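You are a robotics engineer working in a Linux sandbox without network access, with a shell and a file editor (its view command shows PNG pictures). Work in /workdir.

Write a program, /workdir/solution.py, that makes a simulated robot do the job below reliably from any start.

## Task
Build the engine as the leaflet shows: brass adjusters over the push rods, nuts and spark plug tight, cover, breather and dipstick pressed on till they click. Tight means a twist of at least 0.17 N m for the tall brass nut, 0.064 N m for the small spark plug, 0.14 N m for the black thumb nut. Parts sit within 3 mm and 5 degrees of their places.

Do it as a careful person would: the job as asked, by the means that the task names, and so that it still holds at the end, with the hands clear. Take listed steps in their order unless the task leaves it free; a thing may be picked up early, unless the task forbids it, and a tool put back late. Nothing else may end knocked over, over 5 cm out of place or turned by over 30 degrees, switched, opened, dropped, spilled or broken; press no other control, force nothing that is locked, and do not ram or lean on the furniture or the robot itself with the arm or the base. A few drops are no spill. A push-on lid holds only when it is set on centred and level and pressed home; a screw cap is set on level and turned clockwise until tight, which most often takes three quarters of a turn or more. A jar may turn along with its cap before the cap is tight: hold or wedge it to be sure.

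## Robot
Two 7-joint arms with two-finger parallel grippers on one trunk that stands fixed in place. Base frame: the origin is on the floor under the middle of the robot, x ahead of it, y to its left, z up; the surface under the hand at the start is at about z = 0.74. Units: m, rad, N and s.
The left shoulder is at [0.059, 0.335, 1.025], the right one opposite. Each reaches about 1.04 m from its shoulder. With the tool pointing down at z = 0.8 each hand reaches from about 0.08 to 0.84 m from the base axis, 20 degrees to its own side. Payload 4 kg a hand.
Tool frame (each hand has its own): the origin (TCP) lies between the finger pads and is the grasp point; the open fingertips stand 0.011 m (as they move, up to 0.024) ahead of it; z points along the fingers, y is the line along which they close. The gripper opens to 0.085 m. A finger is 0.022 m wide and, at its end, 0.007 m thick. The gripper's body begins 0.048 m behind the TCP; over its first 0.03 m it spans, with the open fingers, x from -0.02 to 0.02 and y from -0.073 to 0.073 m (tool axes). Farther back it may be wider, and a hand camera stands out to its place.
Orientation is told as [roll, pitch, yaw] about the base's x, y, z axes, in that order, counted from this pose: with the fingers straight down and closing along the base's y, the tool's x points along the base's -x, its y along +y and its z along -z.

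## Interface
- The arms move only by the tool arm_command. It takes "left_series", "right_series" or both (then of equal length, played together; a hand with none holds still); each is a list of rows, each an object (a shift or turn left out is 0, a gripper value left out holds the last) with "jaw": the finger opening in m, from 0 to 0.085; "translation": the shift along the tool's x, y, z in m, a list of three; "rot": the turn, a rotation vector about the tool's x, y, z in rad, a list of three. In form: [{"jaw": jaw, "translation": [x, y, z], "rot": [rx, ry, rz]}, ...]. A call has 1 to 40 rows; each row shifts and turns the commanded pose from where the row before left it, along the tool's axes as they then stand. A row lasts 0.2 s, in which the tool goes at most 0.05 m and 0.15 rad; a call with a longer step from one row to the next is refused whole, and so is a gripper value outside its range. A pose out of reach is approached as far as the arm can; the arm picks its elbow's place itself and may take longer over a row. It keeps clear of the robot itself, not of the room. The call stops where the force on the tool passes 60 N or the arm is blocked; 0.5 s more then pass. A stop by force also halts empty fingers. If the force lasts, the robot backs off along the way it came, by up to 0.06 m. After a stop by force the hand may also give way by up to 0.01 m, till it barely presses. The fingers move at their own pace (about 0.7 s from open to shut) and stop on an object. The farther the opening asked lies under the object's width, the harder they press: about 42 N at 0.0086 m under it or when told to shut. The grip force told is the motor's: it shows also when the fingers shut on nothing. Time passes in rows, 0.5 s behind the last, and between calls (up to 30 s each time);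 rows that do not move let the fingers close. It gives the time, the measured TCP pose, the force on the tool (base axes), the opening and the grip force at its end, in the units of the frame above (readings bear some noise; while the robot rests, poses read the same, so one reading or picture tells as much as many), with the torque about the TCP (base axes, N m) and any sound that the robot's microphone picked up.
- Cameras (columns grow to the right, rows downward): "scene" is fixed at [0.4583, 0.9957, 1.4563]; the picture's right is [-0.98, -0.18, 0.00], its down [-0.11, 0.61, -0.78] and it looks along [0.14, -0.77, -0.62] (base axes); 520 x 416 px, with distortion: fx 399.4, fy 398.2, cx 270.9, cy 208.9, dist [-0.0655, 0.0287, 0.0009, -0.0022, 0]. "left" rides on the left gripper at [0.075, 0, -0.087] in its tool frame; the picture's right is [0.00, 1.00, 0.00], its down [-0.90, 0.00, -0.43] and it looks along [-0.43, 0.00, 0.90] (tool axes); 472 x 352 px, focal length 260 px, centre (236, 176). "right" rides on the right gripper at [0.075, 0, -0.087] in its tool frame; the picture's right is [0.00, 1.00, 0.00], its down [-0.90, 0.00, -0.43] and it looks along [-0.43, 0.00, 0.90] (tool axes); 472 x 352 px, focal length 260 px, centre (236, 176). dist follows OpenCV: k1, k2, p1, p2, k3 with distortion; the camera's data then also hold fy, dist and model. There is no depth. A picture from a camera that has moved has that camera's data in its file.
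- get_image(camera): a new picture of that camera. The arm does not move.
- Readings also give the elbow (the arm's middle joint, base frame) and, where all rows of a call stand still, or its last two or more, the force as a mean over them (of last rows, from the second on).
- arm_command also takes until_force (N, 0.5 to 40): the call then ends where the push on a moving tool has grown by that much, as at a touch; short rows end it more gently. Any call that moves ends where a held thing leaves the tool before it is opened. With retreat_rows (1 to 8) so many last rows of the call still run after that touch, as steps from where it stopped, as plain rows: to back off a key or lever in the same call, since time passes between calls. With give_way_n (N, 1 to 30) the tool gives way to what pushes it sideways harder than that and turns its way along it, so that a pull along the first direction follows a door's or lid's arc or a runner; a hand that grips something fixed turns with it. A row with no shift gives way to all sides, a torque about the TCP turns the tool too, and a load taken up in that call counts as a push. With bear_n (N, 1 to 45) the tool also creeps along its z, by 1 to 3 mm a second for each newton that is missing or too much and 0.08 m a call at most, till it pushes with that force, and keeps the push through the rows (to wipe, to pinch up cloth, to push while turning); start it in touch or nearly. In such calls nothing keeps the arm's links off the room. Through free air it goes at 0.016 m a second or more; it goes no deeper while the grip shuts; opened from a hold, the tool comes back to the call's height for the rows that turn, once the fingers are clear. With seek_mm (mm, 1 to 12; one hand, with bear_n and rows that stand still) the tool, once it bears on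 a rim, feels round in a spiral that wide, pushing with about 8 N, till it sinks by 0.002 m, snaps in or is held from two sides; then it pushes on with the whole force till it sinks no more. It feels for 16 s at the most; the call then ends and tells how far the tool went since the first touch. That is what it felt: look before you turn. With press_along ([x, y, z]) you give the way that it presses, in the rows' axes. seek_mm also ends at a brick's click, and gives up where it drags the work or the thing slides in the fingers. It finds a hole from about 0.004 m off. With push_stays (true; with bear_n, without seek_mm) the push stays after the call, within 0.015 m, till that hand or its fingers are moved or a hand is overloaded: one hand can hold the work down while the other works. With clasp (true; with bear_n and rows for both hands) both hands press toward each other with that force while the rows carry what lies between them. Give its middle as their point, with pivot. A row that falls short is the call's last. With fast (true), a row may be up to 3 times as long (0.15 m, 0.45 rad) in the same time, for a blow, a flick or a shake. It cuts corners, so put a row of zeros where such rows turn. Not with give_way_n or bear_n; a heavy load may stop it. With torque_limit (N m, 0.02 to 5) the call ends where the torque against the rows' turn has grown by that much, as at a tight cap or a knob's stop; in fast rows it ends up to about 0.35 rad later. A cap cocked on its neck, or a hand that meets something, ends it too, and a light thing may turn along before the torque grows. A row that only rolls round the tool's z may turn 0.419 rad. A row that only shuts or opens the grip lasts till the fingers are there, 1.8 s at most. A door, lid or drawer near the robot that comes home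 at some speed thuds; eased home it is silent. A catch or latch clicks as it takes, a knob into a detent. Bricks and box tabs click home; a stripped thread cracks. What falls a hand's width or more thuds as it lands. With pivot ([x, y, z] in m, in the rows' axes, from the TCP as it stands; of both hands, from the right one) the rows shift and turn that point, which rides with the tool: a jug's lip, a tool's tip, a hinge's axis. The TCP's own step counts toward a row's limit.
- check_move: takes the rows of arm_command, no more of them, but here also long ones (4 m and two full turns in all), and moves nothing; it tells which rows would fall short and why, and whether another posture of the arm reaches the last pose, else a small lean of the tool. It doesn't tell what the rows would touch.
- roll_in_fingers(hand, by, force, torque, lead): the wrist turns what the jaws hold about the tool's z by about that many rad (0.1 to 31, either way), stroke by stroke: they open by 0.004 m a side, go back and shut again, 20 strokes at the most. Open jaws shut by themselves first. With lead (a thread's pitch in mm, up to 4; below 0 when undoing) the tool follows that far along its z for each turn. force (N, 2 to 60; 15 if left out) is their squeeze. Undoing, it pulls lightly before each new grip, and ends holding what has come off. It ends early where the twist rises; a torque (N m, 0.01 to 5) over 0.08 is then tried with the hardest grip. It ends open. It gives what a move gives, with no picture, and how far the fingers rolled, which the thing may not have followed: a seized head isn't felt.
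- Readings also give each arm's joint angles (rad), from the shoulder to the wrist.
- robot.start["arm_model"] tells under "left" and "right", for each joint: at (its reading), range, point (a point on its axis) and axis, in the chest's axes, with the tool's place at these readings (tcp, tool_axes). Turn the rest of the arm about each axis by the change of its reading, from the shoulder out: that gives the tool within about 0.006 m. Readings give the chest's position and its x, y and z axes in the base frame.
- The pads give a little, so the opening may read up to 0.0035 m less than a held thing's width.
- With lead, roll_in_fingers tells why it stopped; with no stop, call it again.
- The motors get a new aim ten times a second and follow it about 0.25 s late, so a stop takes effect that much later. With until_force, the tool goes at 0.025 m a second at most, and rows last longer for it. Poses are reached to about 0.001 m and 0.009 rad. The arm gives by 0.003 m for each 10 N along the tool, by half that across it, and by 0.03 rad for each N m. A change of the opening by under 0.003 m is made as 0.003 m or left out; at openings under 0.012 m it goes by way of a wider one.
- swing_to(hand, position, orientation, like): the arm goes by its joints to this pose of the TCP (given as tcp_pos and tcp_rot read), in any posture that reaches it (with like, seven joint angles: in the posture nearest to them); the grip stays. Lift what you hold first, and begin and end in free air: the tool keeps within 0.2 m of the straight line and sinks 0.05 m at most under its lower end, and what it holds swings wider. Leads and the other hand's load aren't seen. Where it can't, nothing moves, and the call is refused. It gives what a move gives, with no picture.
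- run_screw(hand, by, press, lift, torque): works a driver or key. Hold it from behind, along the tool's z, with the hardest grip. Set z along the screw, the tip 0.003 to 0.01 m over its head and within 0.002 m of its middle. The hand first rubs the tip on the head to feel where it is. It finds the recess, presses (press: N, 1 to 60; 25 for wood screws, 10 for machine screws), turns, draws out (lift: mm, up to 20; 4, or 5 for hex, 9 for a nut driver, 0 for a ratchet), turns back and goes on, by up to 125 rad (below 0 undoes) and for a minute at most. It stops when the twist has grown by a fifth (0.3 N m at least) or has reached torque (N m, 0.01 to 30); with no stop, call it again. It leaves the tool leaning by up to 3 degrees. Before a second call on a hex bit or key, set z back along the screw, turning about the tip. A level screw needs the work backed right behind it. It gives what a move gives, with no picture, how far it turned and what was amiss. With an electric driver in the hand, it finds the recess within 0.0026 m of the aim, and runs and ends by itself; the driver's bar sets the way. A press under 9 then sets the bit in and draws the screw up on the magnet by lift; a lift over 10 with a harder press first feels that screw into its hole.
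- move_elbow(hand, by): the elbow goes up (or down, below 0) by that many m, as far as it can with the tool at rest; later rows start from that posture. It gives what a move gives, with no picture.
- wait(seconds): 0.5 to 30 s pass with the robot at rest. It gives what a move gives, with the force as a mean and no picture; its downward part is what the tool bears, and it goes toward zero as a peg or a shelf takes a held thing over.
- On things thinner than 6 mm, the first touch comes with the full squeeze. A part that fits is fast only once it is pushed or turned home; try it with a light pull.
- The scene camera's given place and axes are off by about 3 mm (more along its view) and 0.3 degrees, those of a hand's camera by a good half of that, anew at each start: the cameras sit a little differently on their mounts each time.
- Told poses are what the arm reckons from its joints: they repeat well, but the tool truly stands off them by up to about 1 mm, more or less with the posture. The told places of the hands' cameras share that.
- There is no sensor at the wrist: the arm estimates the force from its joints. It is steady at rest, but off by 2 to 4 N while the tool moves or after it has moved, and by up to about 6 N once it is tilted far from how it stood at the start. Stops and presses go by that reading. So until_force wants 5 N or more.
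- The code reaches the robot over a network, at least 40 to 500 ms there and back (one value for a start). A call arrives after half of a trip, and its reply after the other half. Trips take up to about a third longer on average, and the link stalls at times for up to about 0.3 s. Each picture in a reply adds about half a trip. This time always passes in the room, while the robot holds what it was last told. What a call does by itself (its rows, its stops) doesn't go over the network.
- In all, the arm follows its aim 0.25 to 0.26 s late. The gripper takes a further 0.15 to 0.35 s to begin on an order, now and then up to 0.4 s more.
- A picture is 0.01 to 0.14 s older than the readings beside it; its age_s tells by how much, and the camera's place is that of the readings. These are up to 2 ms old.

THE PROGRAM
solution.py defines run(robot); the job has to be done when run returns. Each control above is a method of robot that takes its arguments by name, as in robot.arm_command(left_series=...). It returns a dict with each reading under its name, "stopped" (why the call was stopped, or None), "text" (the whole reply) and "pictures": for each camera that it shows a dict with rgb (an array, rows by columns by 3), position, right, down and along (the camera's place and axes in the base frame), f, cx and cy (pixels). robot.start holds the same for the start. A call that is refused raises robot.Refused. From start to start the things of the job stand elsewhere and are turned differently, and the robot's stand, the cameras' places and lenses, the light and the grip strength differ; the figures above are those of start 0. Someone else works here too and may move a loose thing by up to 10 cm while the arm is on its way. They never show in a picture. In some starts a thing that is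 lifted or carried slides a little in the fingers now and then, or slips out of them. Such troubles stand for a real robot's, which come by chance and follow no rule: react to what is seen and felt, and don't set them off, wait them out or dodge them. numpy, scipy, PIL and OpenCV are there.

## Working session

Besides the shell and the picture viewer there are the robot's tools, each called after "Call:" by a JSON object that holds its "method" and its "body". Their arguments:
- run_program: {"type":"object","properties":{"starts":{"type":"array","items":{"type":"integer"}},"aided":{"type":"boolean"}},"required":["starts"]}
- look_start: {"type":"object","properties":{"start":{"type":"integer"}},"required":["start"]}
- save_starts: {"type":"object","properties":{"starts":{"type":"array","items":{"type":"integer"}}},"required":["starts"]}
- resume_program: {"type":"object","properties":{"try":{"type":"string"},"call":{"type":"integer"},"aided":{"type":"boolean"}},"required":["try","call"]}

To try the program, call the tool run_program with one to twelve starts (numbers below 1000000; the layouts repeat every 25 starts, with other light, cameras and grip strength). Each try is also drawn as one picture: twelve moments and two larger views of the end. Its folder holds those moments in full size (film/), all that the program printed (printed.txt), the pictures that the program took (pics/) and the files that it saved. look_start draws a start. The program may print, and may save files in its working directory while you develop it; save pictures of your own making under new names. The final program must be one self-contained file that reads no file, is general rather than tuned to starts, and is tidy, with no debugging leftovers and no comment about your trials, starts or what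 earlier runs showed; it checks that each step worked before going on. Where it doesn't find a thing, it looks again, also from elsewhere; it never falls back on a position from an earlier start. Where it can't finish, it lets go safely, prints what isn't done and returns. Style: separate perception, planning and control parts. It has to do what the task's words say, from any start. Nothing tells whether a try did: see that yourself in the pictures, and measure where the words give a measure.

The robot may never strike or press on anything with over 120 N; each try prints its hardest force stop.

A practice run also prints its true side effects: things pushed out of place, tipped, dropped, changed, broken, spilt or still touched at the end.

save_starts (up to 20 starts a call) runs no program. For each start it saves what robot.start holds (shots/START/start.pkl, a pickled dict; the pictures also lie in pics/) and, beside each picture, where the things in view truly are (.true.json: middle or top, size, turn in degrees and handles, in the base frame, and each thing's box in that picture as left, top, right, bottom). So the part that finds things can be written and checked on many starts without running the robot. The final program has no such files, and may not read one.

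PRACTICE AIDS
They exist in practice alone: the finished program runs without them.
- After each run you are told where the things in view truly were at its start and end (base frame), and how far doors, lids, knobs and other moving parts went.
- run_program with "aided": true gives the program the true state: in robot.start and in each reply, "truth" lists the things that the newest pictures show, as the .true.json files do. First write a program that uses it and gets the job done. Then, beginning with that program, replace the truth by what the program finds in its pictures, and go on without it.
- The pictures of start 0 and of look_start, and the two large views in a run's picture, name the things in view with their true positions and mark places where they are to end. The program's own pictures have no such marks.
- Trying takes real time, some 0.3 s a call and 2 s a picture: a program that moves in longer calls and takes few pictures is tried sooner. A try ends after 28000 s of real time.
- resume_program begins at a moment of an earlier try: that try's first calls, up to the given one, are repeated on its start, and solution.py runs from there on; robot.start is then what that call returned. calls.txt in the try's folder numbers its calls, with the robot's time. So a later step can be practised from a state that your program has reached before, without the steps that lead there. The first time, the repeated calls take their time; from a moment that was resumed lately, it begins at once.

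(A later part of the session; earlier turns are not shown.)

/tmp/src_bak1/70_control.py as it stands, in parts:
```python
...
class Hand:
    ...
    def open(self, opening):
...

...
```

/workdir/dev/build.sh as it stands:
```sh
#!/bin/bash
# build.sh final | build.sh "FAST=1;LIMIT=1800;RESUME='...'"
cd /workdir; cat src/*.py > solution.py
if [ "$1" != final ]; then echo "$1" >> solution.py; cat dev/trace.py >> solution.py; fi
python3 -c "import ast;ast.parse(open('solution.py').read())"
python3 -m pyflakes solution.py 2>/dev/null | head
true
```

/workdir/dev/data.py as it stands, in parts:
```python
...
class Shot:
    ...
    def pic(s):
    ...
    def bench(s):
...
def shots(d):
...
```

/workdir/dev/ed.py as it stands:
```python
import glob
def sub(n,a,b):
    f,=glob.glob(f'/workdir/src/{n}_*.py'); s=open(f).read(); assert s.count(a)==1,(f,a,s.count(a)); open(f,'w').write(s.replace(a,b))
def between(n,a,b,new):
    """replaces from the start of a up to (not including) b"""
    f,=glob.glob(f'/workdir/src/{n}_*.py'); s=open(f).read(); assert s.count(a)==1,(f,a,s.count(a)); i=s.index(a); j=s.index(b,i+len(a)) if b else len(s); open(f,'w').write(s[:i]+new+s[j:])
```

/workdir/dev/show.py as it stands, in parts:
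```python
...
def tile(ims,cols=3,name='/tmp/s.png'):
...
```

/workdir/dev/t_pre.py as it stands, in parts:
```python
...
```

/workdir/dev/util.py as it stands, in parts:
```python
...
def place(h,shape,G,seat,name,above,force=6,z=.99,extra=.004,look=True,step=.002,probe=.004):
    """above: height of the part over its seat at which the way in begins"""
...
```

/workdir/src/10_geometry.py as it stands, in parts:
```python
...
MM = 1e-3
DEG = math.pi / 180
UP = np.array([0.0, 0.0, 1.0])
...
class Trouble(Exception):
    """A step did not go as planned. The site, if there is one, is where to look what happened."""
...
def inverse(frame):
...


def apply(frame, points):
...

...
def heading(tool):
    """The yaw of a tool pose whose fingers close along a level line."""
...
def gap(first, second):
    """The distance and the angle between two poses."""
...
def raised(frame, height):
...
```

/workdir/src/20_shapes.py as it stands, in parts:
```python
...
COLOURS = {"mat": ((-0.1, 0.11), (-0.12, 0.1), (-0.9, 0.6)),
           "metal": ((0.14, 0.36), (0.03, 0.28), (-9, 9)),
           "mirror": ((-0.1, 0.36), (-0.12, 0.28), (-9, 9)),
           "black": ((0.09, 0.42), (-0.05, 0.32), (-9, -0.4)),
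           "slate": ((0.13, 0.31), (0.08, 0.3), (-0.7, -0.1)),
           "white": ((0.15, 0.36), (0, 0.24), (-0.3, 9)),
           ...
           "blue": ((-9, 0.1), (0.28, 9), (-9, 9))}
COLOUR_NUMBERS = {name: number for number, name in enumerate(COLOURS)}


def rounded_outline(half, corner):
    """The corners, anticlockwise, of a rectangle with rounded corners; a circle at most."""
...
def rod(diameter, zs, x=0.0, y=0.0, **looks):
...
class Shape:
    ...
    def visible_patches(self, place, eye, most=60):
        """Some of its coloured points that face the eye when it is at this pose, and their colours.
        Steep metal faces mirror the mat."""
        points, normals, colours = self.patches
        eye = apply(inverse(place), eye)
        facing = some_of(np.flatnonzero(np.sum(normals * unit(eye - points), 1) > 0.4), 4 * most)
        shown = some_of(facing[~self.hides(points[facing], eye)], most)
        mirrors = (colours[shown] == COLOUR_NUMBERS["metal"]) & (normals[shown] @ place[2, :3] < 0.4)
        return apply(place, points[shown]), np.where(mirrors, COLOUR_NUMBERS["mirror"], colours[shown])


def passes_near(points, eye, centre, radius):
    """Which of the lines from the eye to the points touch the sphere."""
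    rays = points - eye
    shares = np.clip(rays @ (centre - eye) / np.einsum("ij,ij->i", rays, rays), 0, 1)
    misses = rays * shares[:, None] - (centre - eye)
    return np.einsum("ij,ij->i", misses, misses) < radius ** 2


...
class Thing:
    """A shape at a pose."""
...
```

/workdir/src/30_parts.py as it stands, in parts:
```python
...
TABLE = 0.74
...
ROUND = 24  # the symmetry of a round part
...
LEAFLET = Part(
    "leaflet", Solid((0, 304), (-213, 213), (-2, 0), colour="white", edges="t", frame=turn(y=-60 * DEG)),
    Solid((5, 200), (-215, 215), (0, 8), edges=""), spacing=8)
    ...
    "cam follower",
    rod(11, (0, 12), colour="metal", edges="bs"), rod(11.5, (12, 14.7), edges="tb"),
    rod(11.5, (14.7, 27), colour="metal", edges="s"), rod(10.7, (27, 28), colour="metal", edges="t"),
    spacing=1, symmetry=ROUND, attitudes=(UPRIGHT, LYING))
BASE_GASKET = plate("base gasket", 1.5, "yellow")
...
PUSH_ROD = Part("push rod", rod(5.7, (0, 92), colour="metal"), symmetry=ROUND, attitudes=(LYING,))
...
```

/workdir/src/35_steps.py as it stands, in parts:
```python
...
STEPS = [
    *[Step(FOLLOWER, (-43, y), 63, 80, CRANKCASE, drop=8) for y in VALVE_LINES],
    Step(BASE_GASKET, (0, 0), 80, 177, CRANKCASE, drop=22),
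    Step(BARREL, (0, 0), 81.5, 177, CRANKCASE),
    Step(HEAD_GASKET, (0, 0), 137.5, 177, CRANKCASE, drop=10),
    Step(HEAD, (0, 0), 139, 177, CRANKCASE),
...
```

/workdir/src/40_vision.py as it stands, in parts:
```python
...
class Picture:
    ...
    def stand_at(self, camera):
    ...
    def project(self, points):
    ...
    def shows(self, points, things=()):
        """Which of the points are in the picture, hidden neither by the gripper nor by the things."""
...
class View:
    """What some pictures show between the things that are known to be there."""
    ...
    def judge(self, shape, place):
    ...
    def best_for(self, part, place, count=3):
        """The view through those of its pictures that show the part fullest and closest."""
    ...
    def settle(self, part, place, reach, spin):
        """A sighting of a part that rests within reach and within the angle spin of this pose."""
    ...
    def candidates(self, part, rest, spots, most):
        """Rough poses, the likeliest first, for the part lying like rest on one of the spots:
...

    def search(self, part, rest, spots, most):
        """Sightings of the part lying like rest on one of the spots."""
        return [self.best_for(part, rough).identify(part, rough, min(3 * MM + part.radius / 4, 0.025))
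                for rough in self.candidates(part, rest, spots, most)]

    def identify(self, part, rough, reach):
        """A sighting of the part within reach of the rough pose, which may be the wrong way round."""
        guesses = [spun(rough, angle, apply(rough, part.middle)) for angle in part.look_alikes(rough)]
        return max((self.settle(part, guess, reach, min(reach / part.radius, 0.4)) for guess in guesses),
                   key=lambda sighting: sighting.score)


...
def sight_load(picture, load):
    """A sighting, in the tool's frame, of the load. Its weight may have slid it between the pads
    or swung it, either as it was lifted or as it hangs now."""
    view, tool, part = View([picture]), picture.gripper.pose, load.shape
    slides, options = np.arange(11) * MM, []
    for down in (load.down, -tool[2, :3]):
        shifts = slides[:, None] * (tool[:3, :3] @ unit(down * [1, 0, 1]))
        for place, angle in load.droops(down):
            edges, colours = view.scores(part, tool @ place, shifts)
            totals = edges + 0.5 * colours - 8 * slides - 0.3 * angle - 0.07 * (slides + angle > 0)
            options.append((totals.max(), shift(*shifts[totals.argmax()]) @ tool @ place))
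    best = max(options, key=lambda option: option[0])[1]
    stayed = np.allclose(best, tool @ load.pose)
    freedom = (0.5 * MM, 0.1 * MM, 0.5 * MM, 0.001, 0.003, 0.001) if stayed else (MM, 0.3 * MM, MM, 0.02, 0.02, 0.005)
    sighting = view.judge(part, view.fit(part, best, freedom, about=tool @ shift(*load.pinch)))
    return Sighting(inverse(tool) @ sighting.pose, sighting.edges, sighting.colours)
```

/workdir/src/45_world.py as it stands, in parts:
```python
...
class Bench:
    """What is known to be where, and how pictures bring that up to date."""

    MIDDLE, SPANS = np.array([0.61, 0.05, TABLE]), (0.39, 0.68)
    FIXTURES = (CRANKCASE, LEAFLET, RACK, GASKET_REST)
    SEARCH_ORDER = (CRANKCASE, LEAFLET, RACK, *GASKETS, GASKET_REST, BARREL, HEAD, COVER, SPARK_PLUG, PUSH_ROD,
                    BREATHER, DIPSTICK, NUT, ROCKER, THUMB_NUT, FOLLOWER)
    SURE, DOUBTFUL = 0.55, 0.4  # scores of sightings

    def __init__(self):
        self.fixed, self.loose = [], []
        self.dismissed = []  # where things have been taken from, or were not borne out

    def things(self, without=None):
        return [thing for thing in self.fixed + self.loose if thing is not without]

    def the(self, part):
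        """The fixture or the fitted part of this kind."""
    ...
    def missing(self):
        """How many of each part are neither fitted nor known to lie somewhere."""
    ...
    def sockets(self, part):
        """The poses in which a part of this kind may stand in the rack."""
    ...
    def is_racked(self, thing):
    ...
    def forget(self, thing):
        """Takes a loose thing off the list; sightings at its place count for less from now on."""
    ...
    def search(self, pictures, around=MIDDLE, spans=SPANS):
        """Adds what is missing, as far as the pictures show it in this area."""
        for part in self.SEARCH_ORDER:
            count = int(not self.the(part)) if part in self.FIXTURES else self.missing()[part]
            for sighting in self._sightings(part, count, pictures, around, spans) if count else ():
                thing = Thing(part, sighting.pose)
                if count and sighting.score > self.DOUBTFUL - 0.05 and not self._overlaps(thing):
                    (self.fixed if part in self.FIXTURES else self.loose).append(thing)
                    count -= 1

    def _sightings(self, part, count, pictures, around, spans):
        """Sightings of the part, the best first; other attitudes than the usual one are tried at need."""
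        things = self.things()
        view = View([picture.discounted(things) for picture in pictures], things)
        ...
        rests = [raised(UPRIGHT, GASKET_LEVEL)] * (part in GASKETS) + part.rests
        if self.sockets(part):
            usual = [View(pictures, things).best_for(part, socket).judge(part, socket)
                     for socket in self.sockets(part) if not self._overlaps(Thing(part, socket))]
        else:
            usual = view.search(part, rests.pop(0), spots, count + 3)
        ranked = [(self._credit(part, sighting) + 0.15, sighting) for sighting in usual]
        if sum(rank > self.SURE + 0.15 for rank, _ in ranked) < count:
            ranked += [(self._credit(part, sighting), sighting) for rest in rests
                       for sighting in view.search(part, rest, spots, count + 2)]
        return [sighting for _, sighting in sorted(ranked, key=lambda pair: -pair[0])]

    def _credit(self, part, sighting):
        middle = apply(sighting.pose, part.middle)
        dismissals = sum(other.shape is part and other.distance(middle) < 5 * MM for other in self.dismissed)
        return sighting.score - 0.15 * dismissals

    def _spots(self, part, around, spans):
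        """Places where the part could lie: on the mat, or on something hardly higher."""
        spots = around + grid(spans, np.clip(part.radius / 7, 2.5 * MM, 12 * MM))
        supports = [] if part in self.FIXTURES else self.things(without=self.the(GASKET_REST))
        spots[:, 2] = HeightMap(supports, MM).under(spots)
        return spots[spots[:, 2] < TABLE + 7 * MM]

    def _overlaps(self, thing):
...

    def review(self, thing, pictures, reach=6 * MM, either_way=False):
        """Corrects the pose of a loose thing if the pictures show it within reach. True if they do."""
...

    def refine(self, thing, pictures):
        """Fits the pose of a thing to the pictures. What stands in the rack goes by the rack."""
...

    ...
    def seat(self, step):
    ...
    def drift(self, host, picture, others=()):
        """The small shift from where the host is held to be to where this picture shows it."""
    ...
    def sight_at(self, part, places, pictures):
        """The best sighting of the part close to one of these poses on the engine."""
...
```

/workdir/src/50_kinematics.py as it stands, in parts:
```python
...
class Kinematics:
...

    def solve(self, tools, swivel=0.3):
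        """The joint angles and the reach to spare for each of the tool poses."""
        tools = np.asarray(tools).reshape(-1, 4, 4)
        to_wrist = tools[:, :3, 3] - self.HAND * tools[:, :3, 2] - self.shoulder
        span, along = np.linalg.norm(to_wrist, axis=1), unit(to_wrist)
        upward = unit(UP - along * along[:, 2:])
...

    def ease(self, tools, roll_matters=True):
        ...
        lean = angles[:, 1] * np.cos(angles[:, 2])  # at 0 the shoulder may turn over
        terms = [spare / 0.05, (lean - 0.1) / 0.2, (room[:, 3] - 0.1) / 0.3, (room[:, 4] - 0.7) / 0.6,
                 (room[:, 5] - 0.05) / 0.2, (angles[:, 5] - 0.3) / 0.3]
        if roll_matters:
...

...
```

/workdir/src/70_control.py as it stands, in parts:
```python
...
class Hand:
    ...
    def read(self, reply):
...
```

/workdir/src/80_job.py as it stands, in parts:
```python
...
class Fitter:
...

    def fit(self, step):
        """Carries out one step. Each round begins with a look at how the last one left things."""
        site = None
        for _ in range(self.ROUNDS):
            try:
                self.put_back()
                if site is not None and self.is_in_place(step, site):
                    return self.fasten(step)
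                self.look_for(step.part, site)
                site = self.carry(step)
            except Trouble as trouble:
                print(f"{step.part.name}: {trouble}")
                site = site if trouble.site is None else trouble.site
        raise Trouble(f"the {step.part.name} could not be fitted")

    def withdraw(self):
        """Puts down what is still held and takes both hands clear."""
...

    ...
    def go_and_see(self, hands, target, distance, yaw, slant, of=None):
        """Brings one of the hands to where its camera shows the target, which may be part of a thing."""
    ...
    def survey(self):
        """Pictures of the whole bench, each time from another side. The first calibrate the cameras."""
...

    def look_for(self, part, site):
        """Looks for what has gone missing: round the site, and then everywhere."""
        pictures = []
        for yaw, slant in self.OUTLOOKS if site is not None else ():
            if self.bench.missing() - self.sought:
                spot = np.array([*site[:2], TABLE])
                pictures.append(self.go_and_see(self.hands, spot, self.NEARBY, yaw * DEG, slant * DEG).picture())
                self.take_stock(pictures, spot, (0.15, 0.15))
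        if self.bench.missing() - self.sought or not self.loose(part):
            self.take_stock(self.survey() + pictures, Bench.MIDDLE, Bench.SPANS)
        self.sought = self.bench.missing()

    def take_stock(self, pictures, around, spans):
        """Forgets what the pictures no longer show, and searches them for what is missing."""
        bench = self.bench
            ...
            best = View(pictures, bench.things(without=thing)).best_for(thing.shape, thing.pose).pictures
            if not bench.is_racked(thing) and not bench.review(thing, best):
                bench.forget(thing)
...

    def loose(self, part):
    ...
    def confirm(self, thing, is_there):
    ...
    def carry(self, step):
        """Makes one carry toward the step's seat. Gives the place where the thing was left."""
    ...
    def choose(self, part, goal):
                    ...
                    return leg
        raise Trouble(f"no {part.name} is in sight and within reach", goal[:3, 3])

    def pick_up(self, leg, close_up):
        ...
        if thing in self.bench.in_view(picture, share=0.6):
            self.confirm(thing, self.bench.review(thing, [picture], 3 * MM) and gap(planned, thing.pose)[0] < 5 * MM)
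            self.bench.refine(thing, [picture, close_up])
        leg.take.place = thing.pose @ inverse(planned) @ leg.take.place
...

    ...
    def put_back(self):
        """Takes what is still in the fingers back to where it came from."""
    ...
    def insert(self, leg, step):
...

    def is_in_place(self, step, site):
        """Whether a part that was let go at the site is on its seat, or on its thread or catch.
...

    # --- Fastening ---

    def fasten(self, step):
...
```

```bash
cd /workdir; cat > /tmp/a.py <<'EOF'
exec(open('/workdir/dev/show.py').read())
ims=[]
for d in ['037_start107','037_start111']:
    S=shots(d)
    for n,s in S.items():
        if s.stack[:1]!=['is_in_place']: continue
        b=s.bench(); step=STEPS[s.step]; out=[]
        for k in (s.step,s.step+1):
            if k>=len(STEPS): continue
            st=STEPS[k]; seat=b.seat(st); p=copy.copy(s.pic)
            p.stand_at(inverse(b.drift(step.host,p,[Thing(step.part,b.seat(step))]))@p.camera)
            if k>s.step: b.fixed.append(Thing(step.part,raised(b.seat(step),step.travel)))
            sg=b.sight_at(st.part,[raised(seat,h) for h in {0,st.travel/2,st.travel}],[p])
            out.append('%s %.2f (%.2f/%.2f)'%(st.part.name,sg.score,sg.edges,sg.colours))
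        print(d,n,' || absent: '.join(out))
        if step.part is PUSH_ROD:
            c=apply(b.seat(step),[0,0,.085]); u,v=s.pic.project(c); r=.03*260/np.linalg.norm(s.pic.eye-c)
            M=np.array([[200/r,0,200-u*200/r],[0,200/r,200-v*200/r]]); ims.append(cv2.warpAffine(s.pic.rgb.astype(np.uint8),M,(400,400),flags=cv2.INTER_CUBIC))
tile(ims,3)
EOF
python3 /tmp/a.py
```

```text
037_start107 77 cam follower 0.65 (0.42/1.00) || absent: cam follower 0.00 (0.00/0.00)
037_start107 99 cam follower 0.77 (0.59/1.00) || absent: base gasket 0.00 (0.67/0.00)
037_start107 122 base gasket 0.87 (0.78/0.98) || absent: barrel 0.09 (0.09/0.10)
037_start107 144 barrel 0.86 (0.75/1.00) || absent: head gasket 0.00 (0.72/0.00)
037_start107 164 head gasket 0.86 (0.76/0.96) || absent: cylinder head 0.09 (0.04/0.20)
037_start107 186 cylinder head 0.80 (0.64/1.00) || absent: brass nut 0.00 (-0.08/0.00)
037_start107 207 brass nut 0.89 (0.79/1.00) || absent: brass nut 0.00 (-0.01/0.00)
037_start107 231 brass nut 0.84 (0.71/1.00) || absent: brass nut 0.00 (0.00/0.00)
037_start107 336 brass nut 0.90 (0.81/1.00) || absent: brass nut 0.00 (-0.06/0.00)
037_start107 382 brass nut 0.89 (0.78/1.00) || absent: spark plug 0.09 (0.01/0.60)
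037_start107 412 spark plug 0.79 (0.63/1.00) || absent: push rod 0.64 (0.41/1.00)
037_start107 447 push rod 0.49 (0.24/1.00) || absent: push rod 0.00 (0.00/0.00)
037_start107 454 push rod 0.55 (0.30/1.00) || absent: push rod 0.20 (0.04/1.00)
037_start107 477 push rod 0.58 (0.34/1.00) || absent: rocker 0.13 (0.09/0.18)
037_start107 501 rocker 0.70 (0.52/0.95) || absent: thumb nut 0.23 (0.08/0.70)
037_start107 522 thumb nut 0.67 (0.44/1.00) || absent: rocker cover 0.00 (0.03/0.00)
037_start107 555 rocker cover 0.92 (0.85/1.00) || absent: dipstick 0.00 (0.31/0.00)
037_start107 589 dipstick 0.87 (0.75/1.00) || absent: breather 0.00 (0.00/0.00)
037_start107 624 breather 0.78 (0.62/0.98)
037_start111 68 cam follower 0.64 (0.41/1.00) || absent: cam follower 0.56 (0.79/0.39)
037_start111 91 cam follower 0.66 (0.43/1.00) || absent: base gasket 0.00 (0.60/0.00)
037_start111 112 base gasket 0.87 (0.75/1.00) || absent: barrel 0.11 (0.13/0.10)
037_start111 135 barrel 0.86 (0.76/0.97) || absent: head gasket 0.00 (0.75/0.00)
037_start111 155 head gasket 0.85 (0.75/0.98) || absent: cylinder head 0.08 (0.03/0.17)
037_start111 177 cylinder head 0.80 (0.64/1.00) || absent: brass nut 0.00 (0.02/0.00)
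037_start111 198 brass nut 0.89 (0.79/1.00) || absent: brass nut 0.00 (-0.03/0.00)
037_start111 221 brass nut 0.84 (0.70/1.00) || absent: brass nut 0.00 (0.00/0.00)
037_start111 242 brass nut 0.85 (0.72/0.99) || absent: brass nut 0.01 (0.03/0.00)
037_start111 282 brass nut 0.87 (0.76/1.00) || absent: spark plug 0.00 (0.00/0.00)
037_start111 315 spark plug 0.78 (0.60/1.00) || absent: push rod 0.00 (0.20/0.00)
037_start111 348 push rod 0.55 (0.30/1.00) || absent: push rod 0.00 (0.00/0.00)
```

View /tmp/s.png

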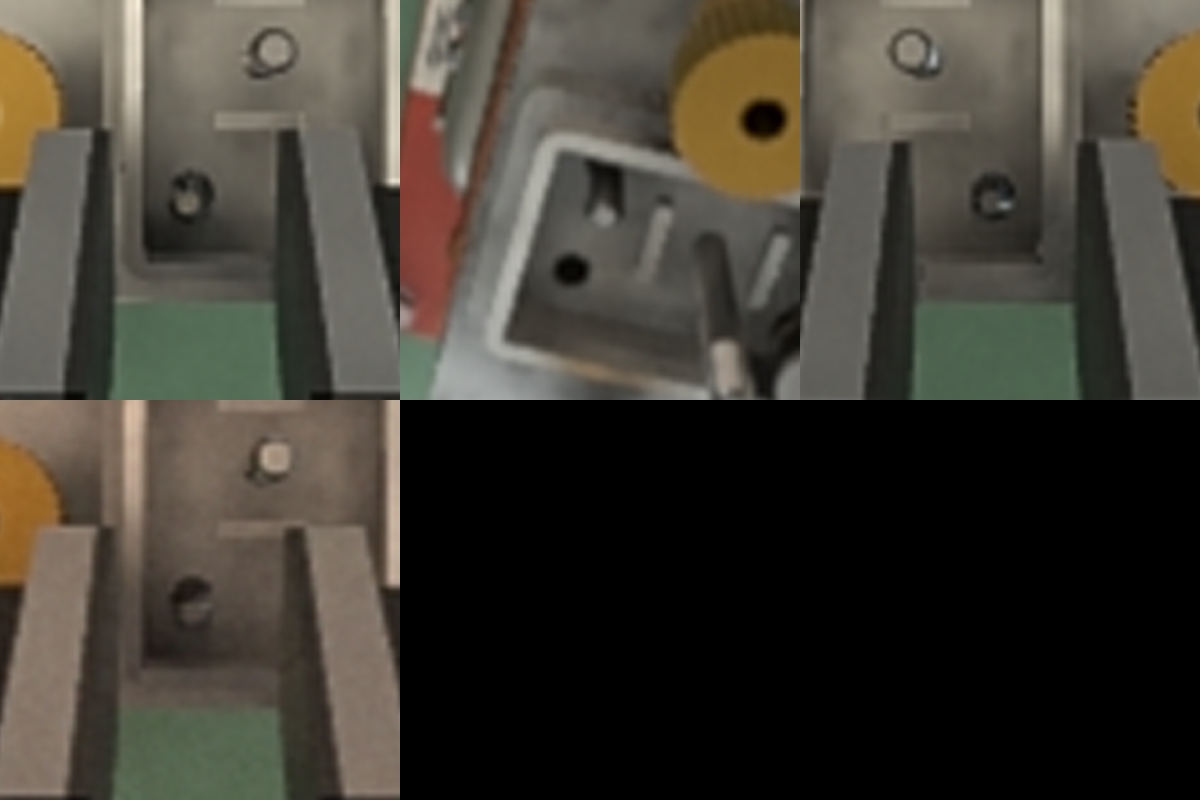

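```bash
cd /workdir; cp -r src /tmp/src_bak2; cat > /tmp/e.py <<'EOF'
import sys; sys.path.insert(0,'/workdir/dev')
from ed import *
# colours
sub(20,'''"metal": ((0.14, 0.36), (0.03, 0.28), (-9, 9)),
           "mirror": ((-0.1, 0.36), (-0.12, 0.28), (-9, 9)),''','''"metal": ((0.14, 0.36), (0.03, 0.28), (-1.5, 9)),
           "mirror": ((-0.1, 9), (-0.14, 0.3), (-1.5, 9)),''')
sub(20,'''           "wood":''','''           "olive": ((0, 0.63), (-9, -0.16), (-9, 9)),
           "wood":''')
sub(20,'''COLOUR_NUMBERS = {name: number for number, name in enumerate(COLOURS)}
''','''COLOUR_NUMBERS = {name: number for number, name in enumerate(COLOURS)}
# Steep faces of steel and brass mirror what is round them, and so take on these colours.
STEEP_COLOURS = np.array([COLOUR_NUMBERS[{"metal": "mirror", "yellow": "olive"}.get(name, name)] for name in COLOURS])
''')
sub(20,'''and their colours.
        Steep metal faces mirror the mat."""''','''and their colours."""''')
between(20,'''        mirrors = (colours[shown]''','''

def passes_near''','''        steep = normals[shown] @ place[2, :3] < 0.4
        return apply(place, points[shown]), np.where(steep, STEEP_COLOURS[colours[shown]], colours[shown])
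''')
between(30,'''    rod(11, (0, 12), colour="metal", edges="bs")''','''    spacing=1, symmetry=ROUND''','''    rod(11.6, (0, 10), colour="metal", edges=""), rod(11.6, (10, 27), colour="metal", edges="s"),
    rod(11, (27, 28), colour="metal", edges="t"),
''')
# load
sub(40,'np.arange(11) * MM, []','np.arange(-3, 11) * MM, []')
sub(40,"totals = edges + 0.5 * colours - 8 * slides - 0.3 * angle - 0.07 * (slides + angle > 0)","totals = edges + 0.5 * colours - 8 * abs(slides) - 0.3 * angle - 0.07 * (abs(slides) + angle > 0)")
# search as a generator
between(40,'''    def search(self, part, rest, spots, most):''','''    def identify''','''    def search(self, part, rest, spots, most):
        """Sightings, one by one, of the part lying like rest on one of the spots."""
        for rough in self.candidates(part, rest, spots, most):
            yield self.best_for(part, rough).identify(part, rough, min(3 * MM + part.radius / 4, 0.025))

''')
between(45,'''        if self.sockets(part):
            usual''','''    def _credit''','''        if self.sockets(part):
            usual = [View(pictures, things).best_for(part, socket).judge(part, socket)
                     for socket in self.sockets(part) if not self._overlaps(Thing(part, socket))]
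        else:
            usual = self._enough(part, count, view.search(part, rests.pop(0), spots, count + 20))
        ranked = [(self._credit(part, sighting) + 0.15, sighting) for sighting in usual]
        count -= sum(rank > self.SURE + 0.15 for rank, _ in ranked)
        for rest in rests if count > 0 else ():
            ranked += [(self._credit(part, sighting), sighting)
                       for sighting in self._enough(part, count, view.search(part, rest, spots, count + 6))]
        return [sighting for _, sighting in sorted(ranked, key=lambda pair: -pair[0])]

    def _enough(self, part, count, sightings):
        """The sightings up to where this many are sure and a few more have been compared."""
        taken = []
        for sighting in sightings:
            taken.append(sighting)
            if len(taken) > count + 2 and sum(self._credit(part, one) > self.SURE for one in taken) >= count:
                break
        return taken

''')
sub(45,'''        return spots[spots[:, 2] < TABLE + 7 * MM]
''','''        spots = spots[spots[:, 2] < TABLE + 7 * MM]
        leaflet = self.the(LEAFLET)
        return spots[leaflet.distance(spots) > 8 * MM] if leaflet else spots
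''')
between(45,'''    def review(self''','''    def refine''','''    def review(self, thing, pictures, reach=6 * MM, either_way=False, least=DOUBTFUL):
        """Corrects the pose of a loose thing if the pictures show it within reach. True if they do.
        What stands in the rack is mostly hidden by it, and is left for the fingers to confirm."""
        part, view = thing.shape, View(pictures, self.things(without=thing))
        if self.is_racked(thing):
            self.refine(thing, pictures)
            return True
        if either_way:
            sighting = view.identify(part, thing.pose, reach)
        else:
            sighting = view.settle(part, thing.pose, reach, reach / part.radius)
        if sighting.score > least:
            thing.pose = sighting.pose
        return sighting.score > least

''')
# kinematics
sub(50,'''        terms = [spare / 0.05, (lean - 0.1) / 0.2, (room[:, 3] - 0.1) / 0.3, (room[:, 4] - 0.7) / 0.6,
                 (room[:, 5] - 0.05) / 0.2, (angles[:, 5] - 0.3) / 0.3]''','''        off_chest = np.linalg.norm(self.wrists(tools)[:, ::2], axis=1)
        terms = [spare / 0.05, (off_chest - 0.17) / 0.1, (lean - 0.1) / 0.2, (room[:, 3] - 0.1) / 0.3,
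                 (room[:, 4] - 0.7) / 0.6, (room[:, 5] - 0.05) / 0.2, (angles[:, 5] - 0.3) / 0.3]''')
sub(50,'''    def solve(self, tools, swivel=0.3):''','''    def wrists(self, tools):
        """The way from the shoulder to the wrist for each of the tool poses."""
        tools = np.asarray(tools).reshape(-1, 4, 4)
        return tools[:, :3, 3] - self.HAND * tools[:, :3, 2] - self.shoulder

    def solve(self, tools, swivel=0.3):''')
sub(50,'''        tools = np.asarray(tools).reshape(-1, 4, 4)
        to_wrist = tools[:, :3, 3] - self.HAND * tools[:, :3, 2] - self.shoulder
''','''        tools, to_wrist = np.asarray(tools).reshape(-1, 4, 4), self.wrists(tools)
''')
# job
between(80,'''    def fit(self, step):''','''    def withdraw''','''    def fit(self, step):
        """Carries out one step. Each round begins with a look at how the last one left things."""
        site, least = None, Bench.SURE
        for _ in range(self.ROUNDS):
            try:
                self.put_back()
                if self.is_in_place(step, site, least) or (
                        not self.look_for(step.part, site) and self.is_in_place(step, site, Bench.DOUBTFUL)):
                    return self.fasten(step)
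                site, least = self.carry(step), Bench.DOUBTFUL
            except Trouble as trouble:
                print(f"{step.part.name}: {trouble}")
                site, least = site if trouble.site is None else trouble.site, Bench.SURE
        raise Trouble(f"the {step.part.name} could not be fitted")

''')
between(80,'''    def look_for(self''','''    def take_stock''','''    def look_for(self, part, site):
        """Looks for what has gone missing: round the site, and then everywhere. True if it turned up."""
        pictures = []
        for yaw, slant in self.OUTLOOKS if site is not None else ():
            if self.bench.missing() - self.sought:
                spot = np.array([*site[:2], TABLE])
                pictures.append(self.go_and_see(self.hands, spot, self.NEARBY, yaw * DEG, slant * DEG).picture())
                self.take_stock(pictures, spot, (0.15, 0.15))
        if self.bench.missing() - self.sought or not self.loose(part):
            self.take_stock(self.survey() + pictures, Bench.MIDDLE, Bench.SPANS)
        lost, self.sought = self.bench.missing() - self.sought, self.bench.missing()
        return not lost

''')
sub(80,"if not bench.is_racked(thing) and not bench.review(thing, best):","if not bench.review(thing, best):")
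sub(80,'''        raise Trouble(f"no {part.name} is in sight and within reach", goal[:3, 3])
''','''        doubted = self.loose(part)
        for thing in doubted:
            self.bench.forget(thing)
        raise Trouble(f"no {part.name} is in sight and within reach", doubted[0].middle if doubted else goal[:3, 3])
''')
sub(80,'''            self.confirm(thing, self.bench.review(thing, [picture], 3 * MM) and gap(planned, thing.pose)[0] < 5 * MM)
''','''            is_there = self.bench.review(thing, [picture], 3 * MM, least=Bench.FAINT)
            self.confirm(thing, is_there and gap(planned, thing.pose)[0] < 5 * MM)
''')
sub(45,"SURE, DOUBTFUL = 0.55, 0.4  #","SURE, DOUBTFUL, FAINT = 0.55, 0.4, 0.33  #")
sub(45,"sighting.score > self.DOUBTFUL - 0.05 and","sighting.score > self.FAINT and")
between(80,'''    def is_in_place(self''','''    # --- Fastening''','''    def is_in_place(self, step, site, least):
        """Whether a part that was let go at the site shows, with at least this score, on its seat or
        on its thread or catch. The hand looks from where it is, and at need from elsewhere."""
        part, seat, pictures = step.part, self.bench.seat(step), []
        if site is None or not self.bench.missing()[part] or math.dist(site[:2], seat[:2, 3]) > part.radius + 0.02:
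            return False
        places = [raised(seat, height) for height in {0, step.travel / 2, step.travel}]
        top = apply(seat, UP * part.hull[:, 2].max())
        for turned in (0, 120, 120, 120):
            if turned:
                self.go_and_see(self.hands, top, self.CLOSE, heading(self.hand.aim) + turned * DEG, 25 * DEG)
            picture = self.hand.picture()
            if picture.shows(top[None]).all():
                picture.stand_at(inverse(self.bench.drift(step.host, picture, [Thing(part, seat)])) @ picture.camera)
                pictures.append(picture)
                sighting = self.bench.sight_at(part, places, pictures)
                distance, angle = min(gap(sighting.pose, place) for place in places)
                if sighting.score > least and distance < 4 * MM and angle < 5 * DEG:
                    return True
        return False

''')
EOF
python3 /tmp/e.py && dev/build.sh final && sed -i 's/^        if step.part is PUSH_ROD:/        if 0:/; s/^tile.*//' /tmp/a.py && sed -i "s/out.append('%s %.2f (%.2f\/%.2f)'%(st.part.name,sg.score,sg.edges,sg.colours))/out.append('%s %.2f (%.2f\/%.2f) %s'%(st.part.name,sg.score,sg.edges,sg.colours,p.shows(apply(seat,UP*st.part.hull[:,2].max())[None])))/" /tmp/a.py && (python3 /tmp/a.py & python3 dev/t_pre.py 037_start0 037_start107 037_start111 037_start106 > /tmp/o2; wait; cat /tmp/o2)
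```

```text
037_start107 77 cam follower 0.65 (0.42/1.00) [ True] || absent: cam follower 0.00 (0.00/0.00) [False]
037_start107 99 cam follower 0.79 (0.62/1.00) [ True] || absent: base gasket 0.00 (0.67/0.00) [ True]
037_start107 122 base gasket 0.87 (0.78/0.98) [ True] || absent: barrel 0.09 (0.09/0.10) [ True]
037_start107 144 barrel 0.86 (0.75/1.00) [ True] || absent: head gasket 0.00 (0.72/0.00) [ True]
037_start107 164 head gasket 0.86 (0.76/0.96) [ True] || absent: cylinder head 0.08 (0.04/0.16) [ True]
037_start107 186 cylinder head 0.80 (0.64/1.00) [ True] || absent: brass nut 0.00 (-0.08/0.00) [ True]
037_start107 207 brass nut 0.89 (0.79/1.00) [ True] || absent: brass nut 0.00 (-0.01/0.00) [ True]
037_start107 231 brass nut 0.84 (0.71/1.00) [ True] || absent: brass nut 0.00 (0.00/0.00) [False]
037_start107 336 brass nut 0.90 (0.81/1.00) [ True] || absent: brass nut 0.00 (-0.06/0.00) [ True]
037_start107 382 brass nut 0.89 (0.78/1.00) [ True] || absent: spark plug 0.09 (0.01/0.60) [ True]
037_start107 412 spark plug 0.79 (0.63/1.00) [ True] || absent: push rod 0.64 (0.41/1.00) [False]
037_start107 447 push rod 0.49 (0.24/1.00) [ True] || absent: push rod 0.00 (0.00/0.00) [False]
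037_start107 454 push rod 0.53 (0.30/0.93) [ True] || absent: push rod 0.18 (0.04/0.80) [ True]
037_start107 477 push rod 0.58 (0.34/1.00) [ True] || absent: rocker 0.13 (0.09/0.18) [ True]
037_start107 501 rocker 0.70 (0.52/0.95) [ True] || absent: thumb nut 0.23 (0.08/0.70) [ True]
037_start107 522 thumb nut 0.67 (0.44/1.00) [ True] || absent: rocker cover 0.00 (0.03/0.00) [ True]
037_start107 555 rocker cover 0.92 (0.85/1.00) [ True] || absent: dipstick 0.00 (0.31/0.00) [ True]
037_start107 589 dipstick 0.87 (0.75/1.00) [ True] || absent: breather 0.00 (0.00/0.00) [False]
037_start107 624 breather 0.78 (0.62/0.98) [ True]
037_start111 68 cam follower 0.62 (0.38/1.00) [ True] || absent: cam follower 0.53 (0.79/0.35) [ True]
037_start111 91 cam follower 0.68 (0.46/1.00) [ True] || absent: base gasket 0.00 (0.60/0.00) [ True]
037_start111 112 base gasket 0.87 (0.75/1.00) [ True] || absent: barrel 0.11 (0.13/0.10) [ True]
037_start111 135 barrel 0.86 (0.76/0.97) [ True] || absent: head gasket 0.00 (0.75/0.00) [ True]
037_start111 155 head gasket 0.85 (0.75/0.98) [ True] || absent: cylinder head 0.08 (0.03/0.17) [ True]
037_start111 177 cylinder head 0.80 (0.64/1.00) [ True] || absent: brass nut 0.00 (0.02/0.00) [ True]
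037_start111 198 brass nut 0.89 (0.79/1.00) [ True] || absent: brass nut 0.00 (-0.03/0.00) [ True]
037_start111 221 brass nut 0.84 (0.70/1.00) [ True] || absent: brass nut 0.00 (0.00/0.00) [False]
037_start111 242 brass nut 0.85 (0.72/1.00) [ True] || absent: brass nut 0.01 (0.03/0.00) [ True]
037_start111 282 brass nut 0.87 (0.76/1.00) [ True] || absent: spark plug 0.00 (0.00/0.00) [False]
037_start111 315 spark plug 0.78 (0.60/1.00) [ True] || absent: push rod 0.00 (0.20/0.00) [False]
037_start111 348 push rod 0.55 (0.30/1.00) [ True] || absent: push rod 0.00 (0.00/0.00) [False]
037_start0
  56:cam follo sh1.0 0.45/1.00 neg 0.02/0.00 | 77:cam follo sh1.0 0.71/1.00 neg 0.20/0.16 | 105:base gask sh0.9 0.81/1.00 neg 0.15/0.26 | 128:barrel sh0.8 0.78/0.98 neg 0.03/0.12
  148:barrel sh0.9 0.60/0.98 neg 0.02/0.06 | 170:head gask sh0.9 0.77/1.00 neg 0.17/0.26 | 190:cylinder  sh1.0 0.64/1.00 neg 0.02/0.09 | 212:brass nut sh1.0 0.59/1.00 neg 0.10/0.18
  233:brass nut sh1.0 0.68/0.74 neg 0.09/0.16 | 248:brass nut sh1.0 0.65/0.81 neg 0.09/0.11 | 271:brass nut sh1.0 0.53/0.85 neg 0.11/0.13 | 289:brass nut sh1.0 0.54/0.99 neg 0.06/0.13
  306:brass nut sh1.0 0.62/0.73 neg 0.10/0.19 | 319:brass nut sh1.0 0.62/0.65 neg 0.10/0.15 | 332:brass nut sh1.0 0.63/0.70 neg 0.10/0.18 | 346:brass nut sh1.0 0.64/0.70 neg 0.09/0.17
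  359:brass nut sh1.0 0.60/0.71 neg 0.10/0.20 | 372:brass nut sh1.0 0.62/0.69 neg 0.10/0.17 | 387:brass nut sh1.0 0.63/0.71 neg 0.09/0.18 | 400:brass nut sh1.0 0.63/0.71 neg 0.11/0.19
  413:brass nut sh1.0 0.61/0.69 neg 0.12/0.19 | 427:brass nut sh1.0 0.61/0.71 neg 0.10/0.19 | 440:brass nut sh1.0 0.64/0.70 neg 0.08/0.14 | 454:brass nut sh1.0 0.62/0.70 neg 0.11/0.19
037_start107
  57:cam follo sh1.0 0.62/1.00 neg 0.05/0.00 | 84:cam follo sh1.0 0.37/1.00 neg 0.03/0.04 | 107:base gask sh0.9 0.87/1.00 neg 0.14/0.27 | 128:barrel sh0.8 0.83/0.99 neg 0.04/0.12
  150:head gask sh1.0 0.75/1.00 neg 0.11/0.25 | 170:cylinder  sh1.0 0.72/1.00 neg 0.04/0.15 | 192:brass nut sh1.0 0.71/1.00 neg 0.09/0.18 | 216:brass nut sh1.0 0.65/1.00 neg 0.06/0.10
  238:brass nut sh1.0 0.61/1.00 neg 0.07/0.13 | 255:brass nut sh1.0 0.62/0.69 neg 0.16/0.22 | 268:brass nut sh1.0 0.62/0.67 neg 0.15/0.18 | 281:brass nut sh1.0 0.62/0.67 neg 0.16/0.22
  295:brass nut sh1.0 0.62/0.66 neg 0.15/0.24 | 308:brass nut sh1.0 0.65/0.67 neg 0.17/0.16 | 321:brass nut sh1.0 0.64/0.73 neg 0.15/0.22 | 342:brass nut sh1.0 0.53/1.00 neg 0.08/0.13
  362:brass nut sh1.0 0.65/0.98 neg 0.10/0.22 | 391:spark plu sh1.0 0.64/1.00 neg 0.27/0.42 | 432:push rod sh1.0 0.29/0.70 neg 0.80/0.62 | 462:push rod sh1.0 0.43/0.94 neg 0.72/0.17
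  486:rocker sh1.0 0.60/0.94 neg 0.13/0.15 | 507:thumb nut sh1.0 0.85/1.00 neg 0.11/0.01 | 540:rocker co sh1.0 0.86/1.00 neg 0.22/0.24 | 573:dipstick sh1.0 0.67/0.82 neg 0.12/0.07
  609:breather sh1.0 0.58/0.99 neg 0.08/0.00
037_start111
  52:cam follo sh1.0 0.44/1.00 neg 0.04/0.00 | 77:cam follo sh1.0 0.49/1.00 neg 0.06/0.11 | 97:base gask sh0.9 0.82/1.00 neg 0.12/0.31 | 118:barrel sh0.8 0.82/1.00 neg 0.05/0.10
  141:head gask sh1.0 0.75/0.98 neg 0.11/0.26 | 162:cylinder  sh1.0 0.67/1.00 neg 0.02/0.11 | 183:brass nut sh1.0 0.63/1.00 neg 0.08/0.10 | 207:brass nut sh1.0 0.60/0.96 neg 0.07/0.11
  228:brass nut sh1.0 0.55/1.00 neg 0.13/0.20 | 248:brass nut sh1.0 0.33/1.00 neg 0.08/0.16 | 266:brass nut sh1.0 0.63/0.84 neg 0.10/0.16 | 290:spark plu sh1.0 0.70/1.00 neg 0.19/0.36
  333:push rod sh1.0 0.26/0.95 neg 0.45/0.62 | 354:push rod sh1.0 0.14/1.00 neg 0.12/0.23 | 363:push rod sh1.0 0.12/1.00 neg 0.14/0.27
037_start106
  54:cam follo sh1.0 0.64/1.00 neg 0.23/0.00 | 69:cam follo sh1.0 0.73/1.00 neg 0.02/0.00
```

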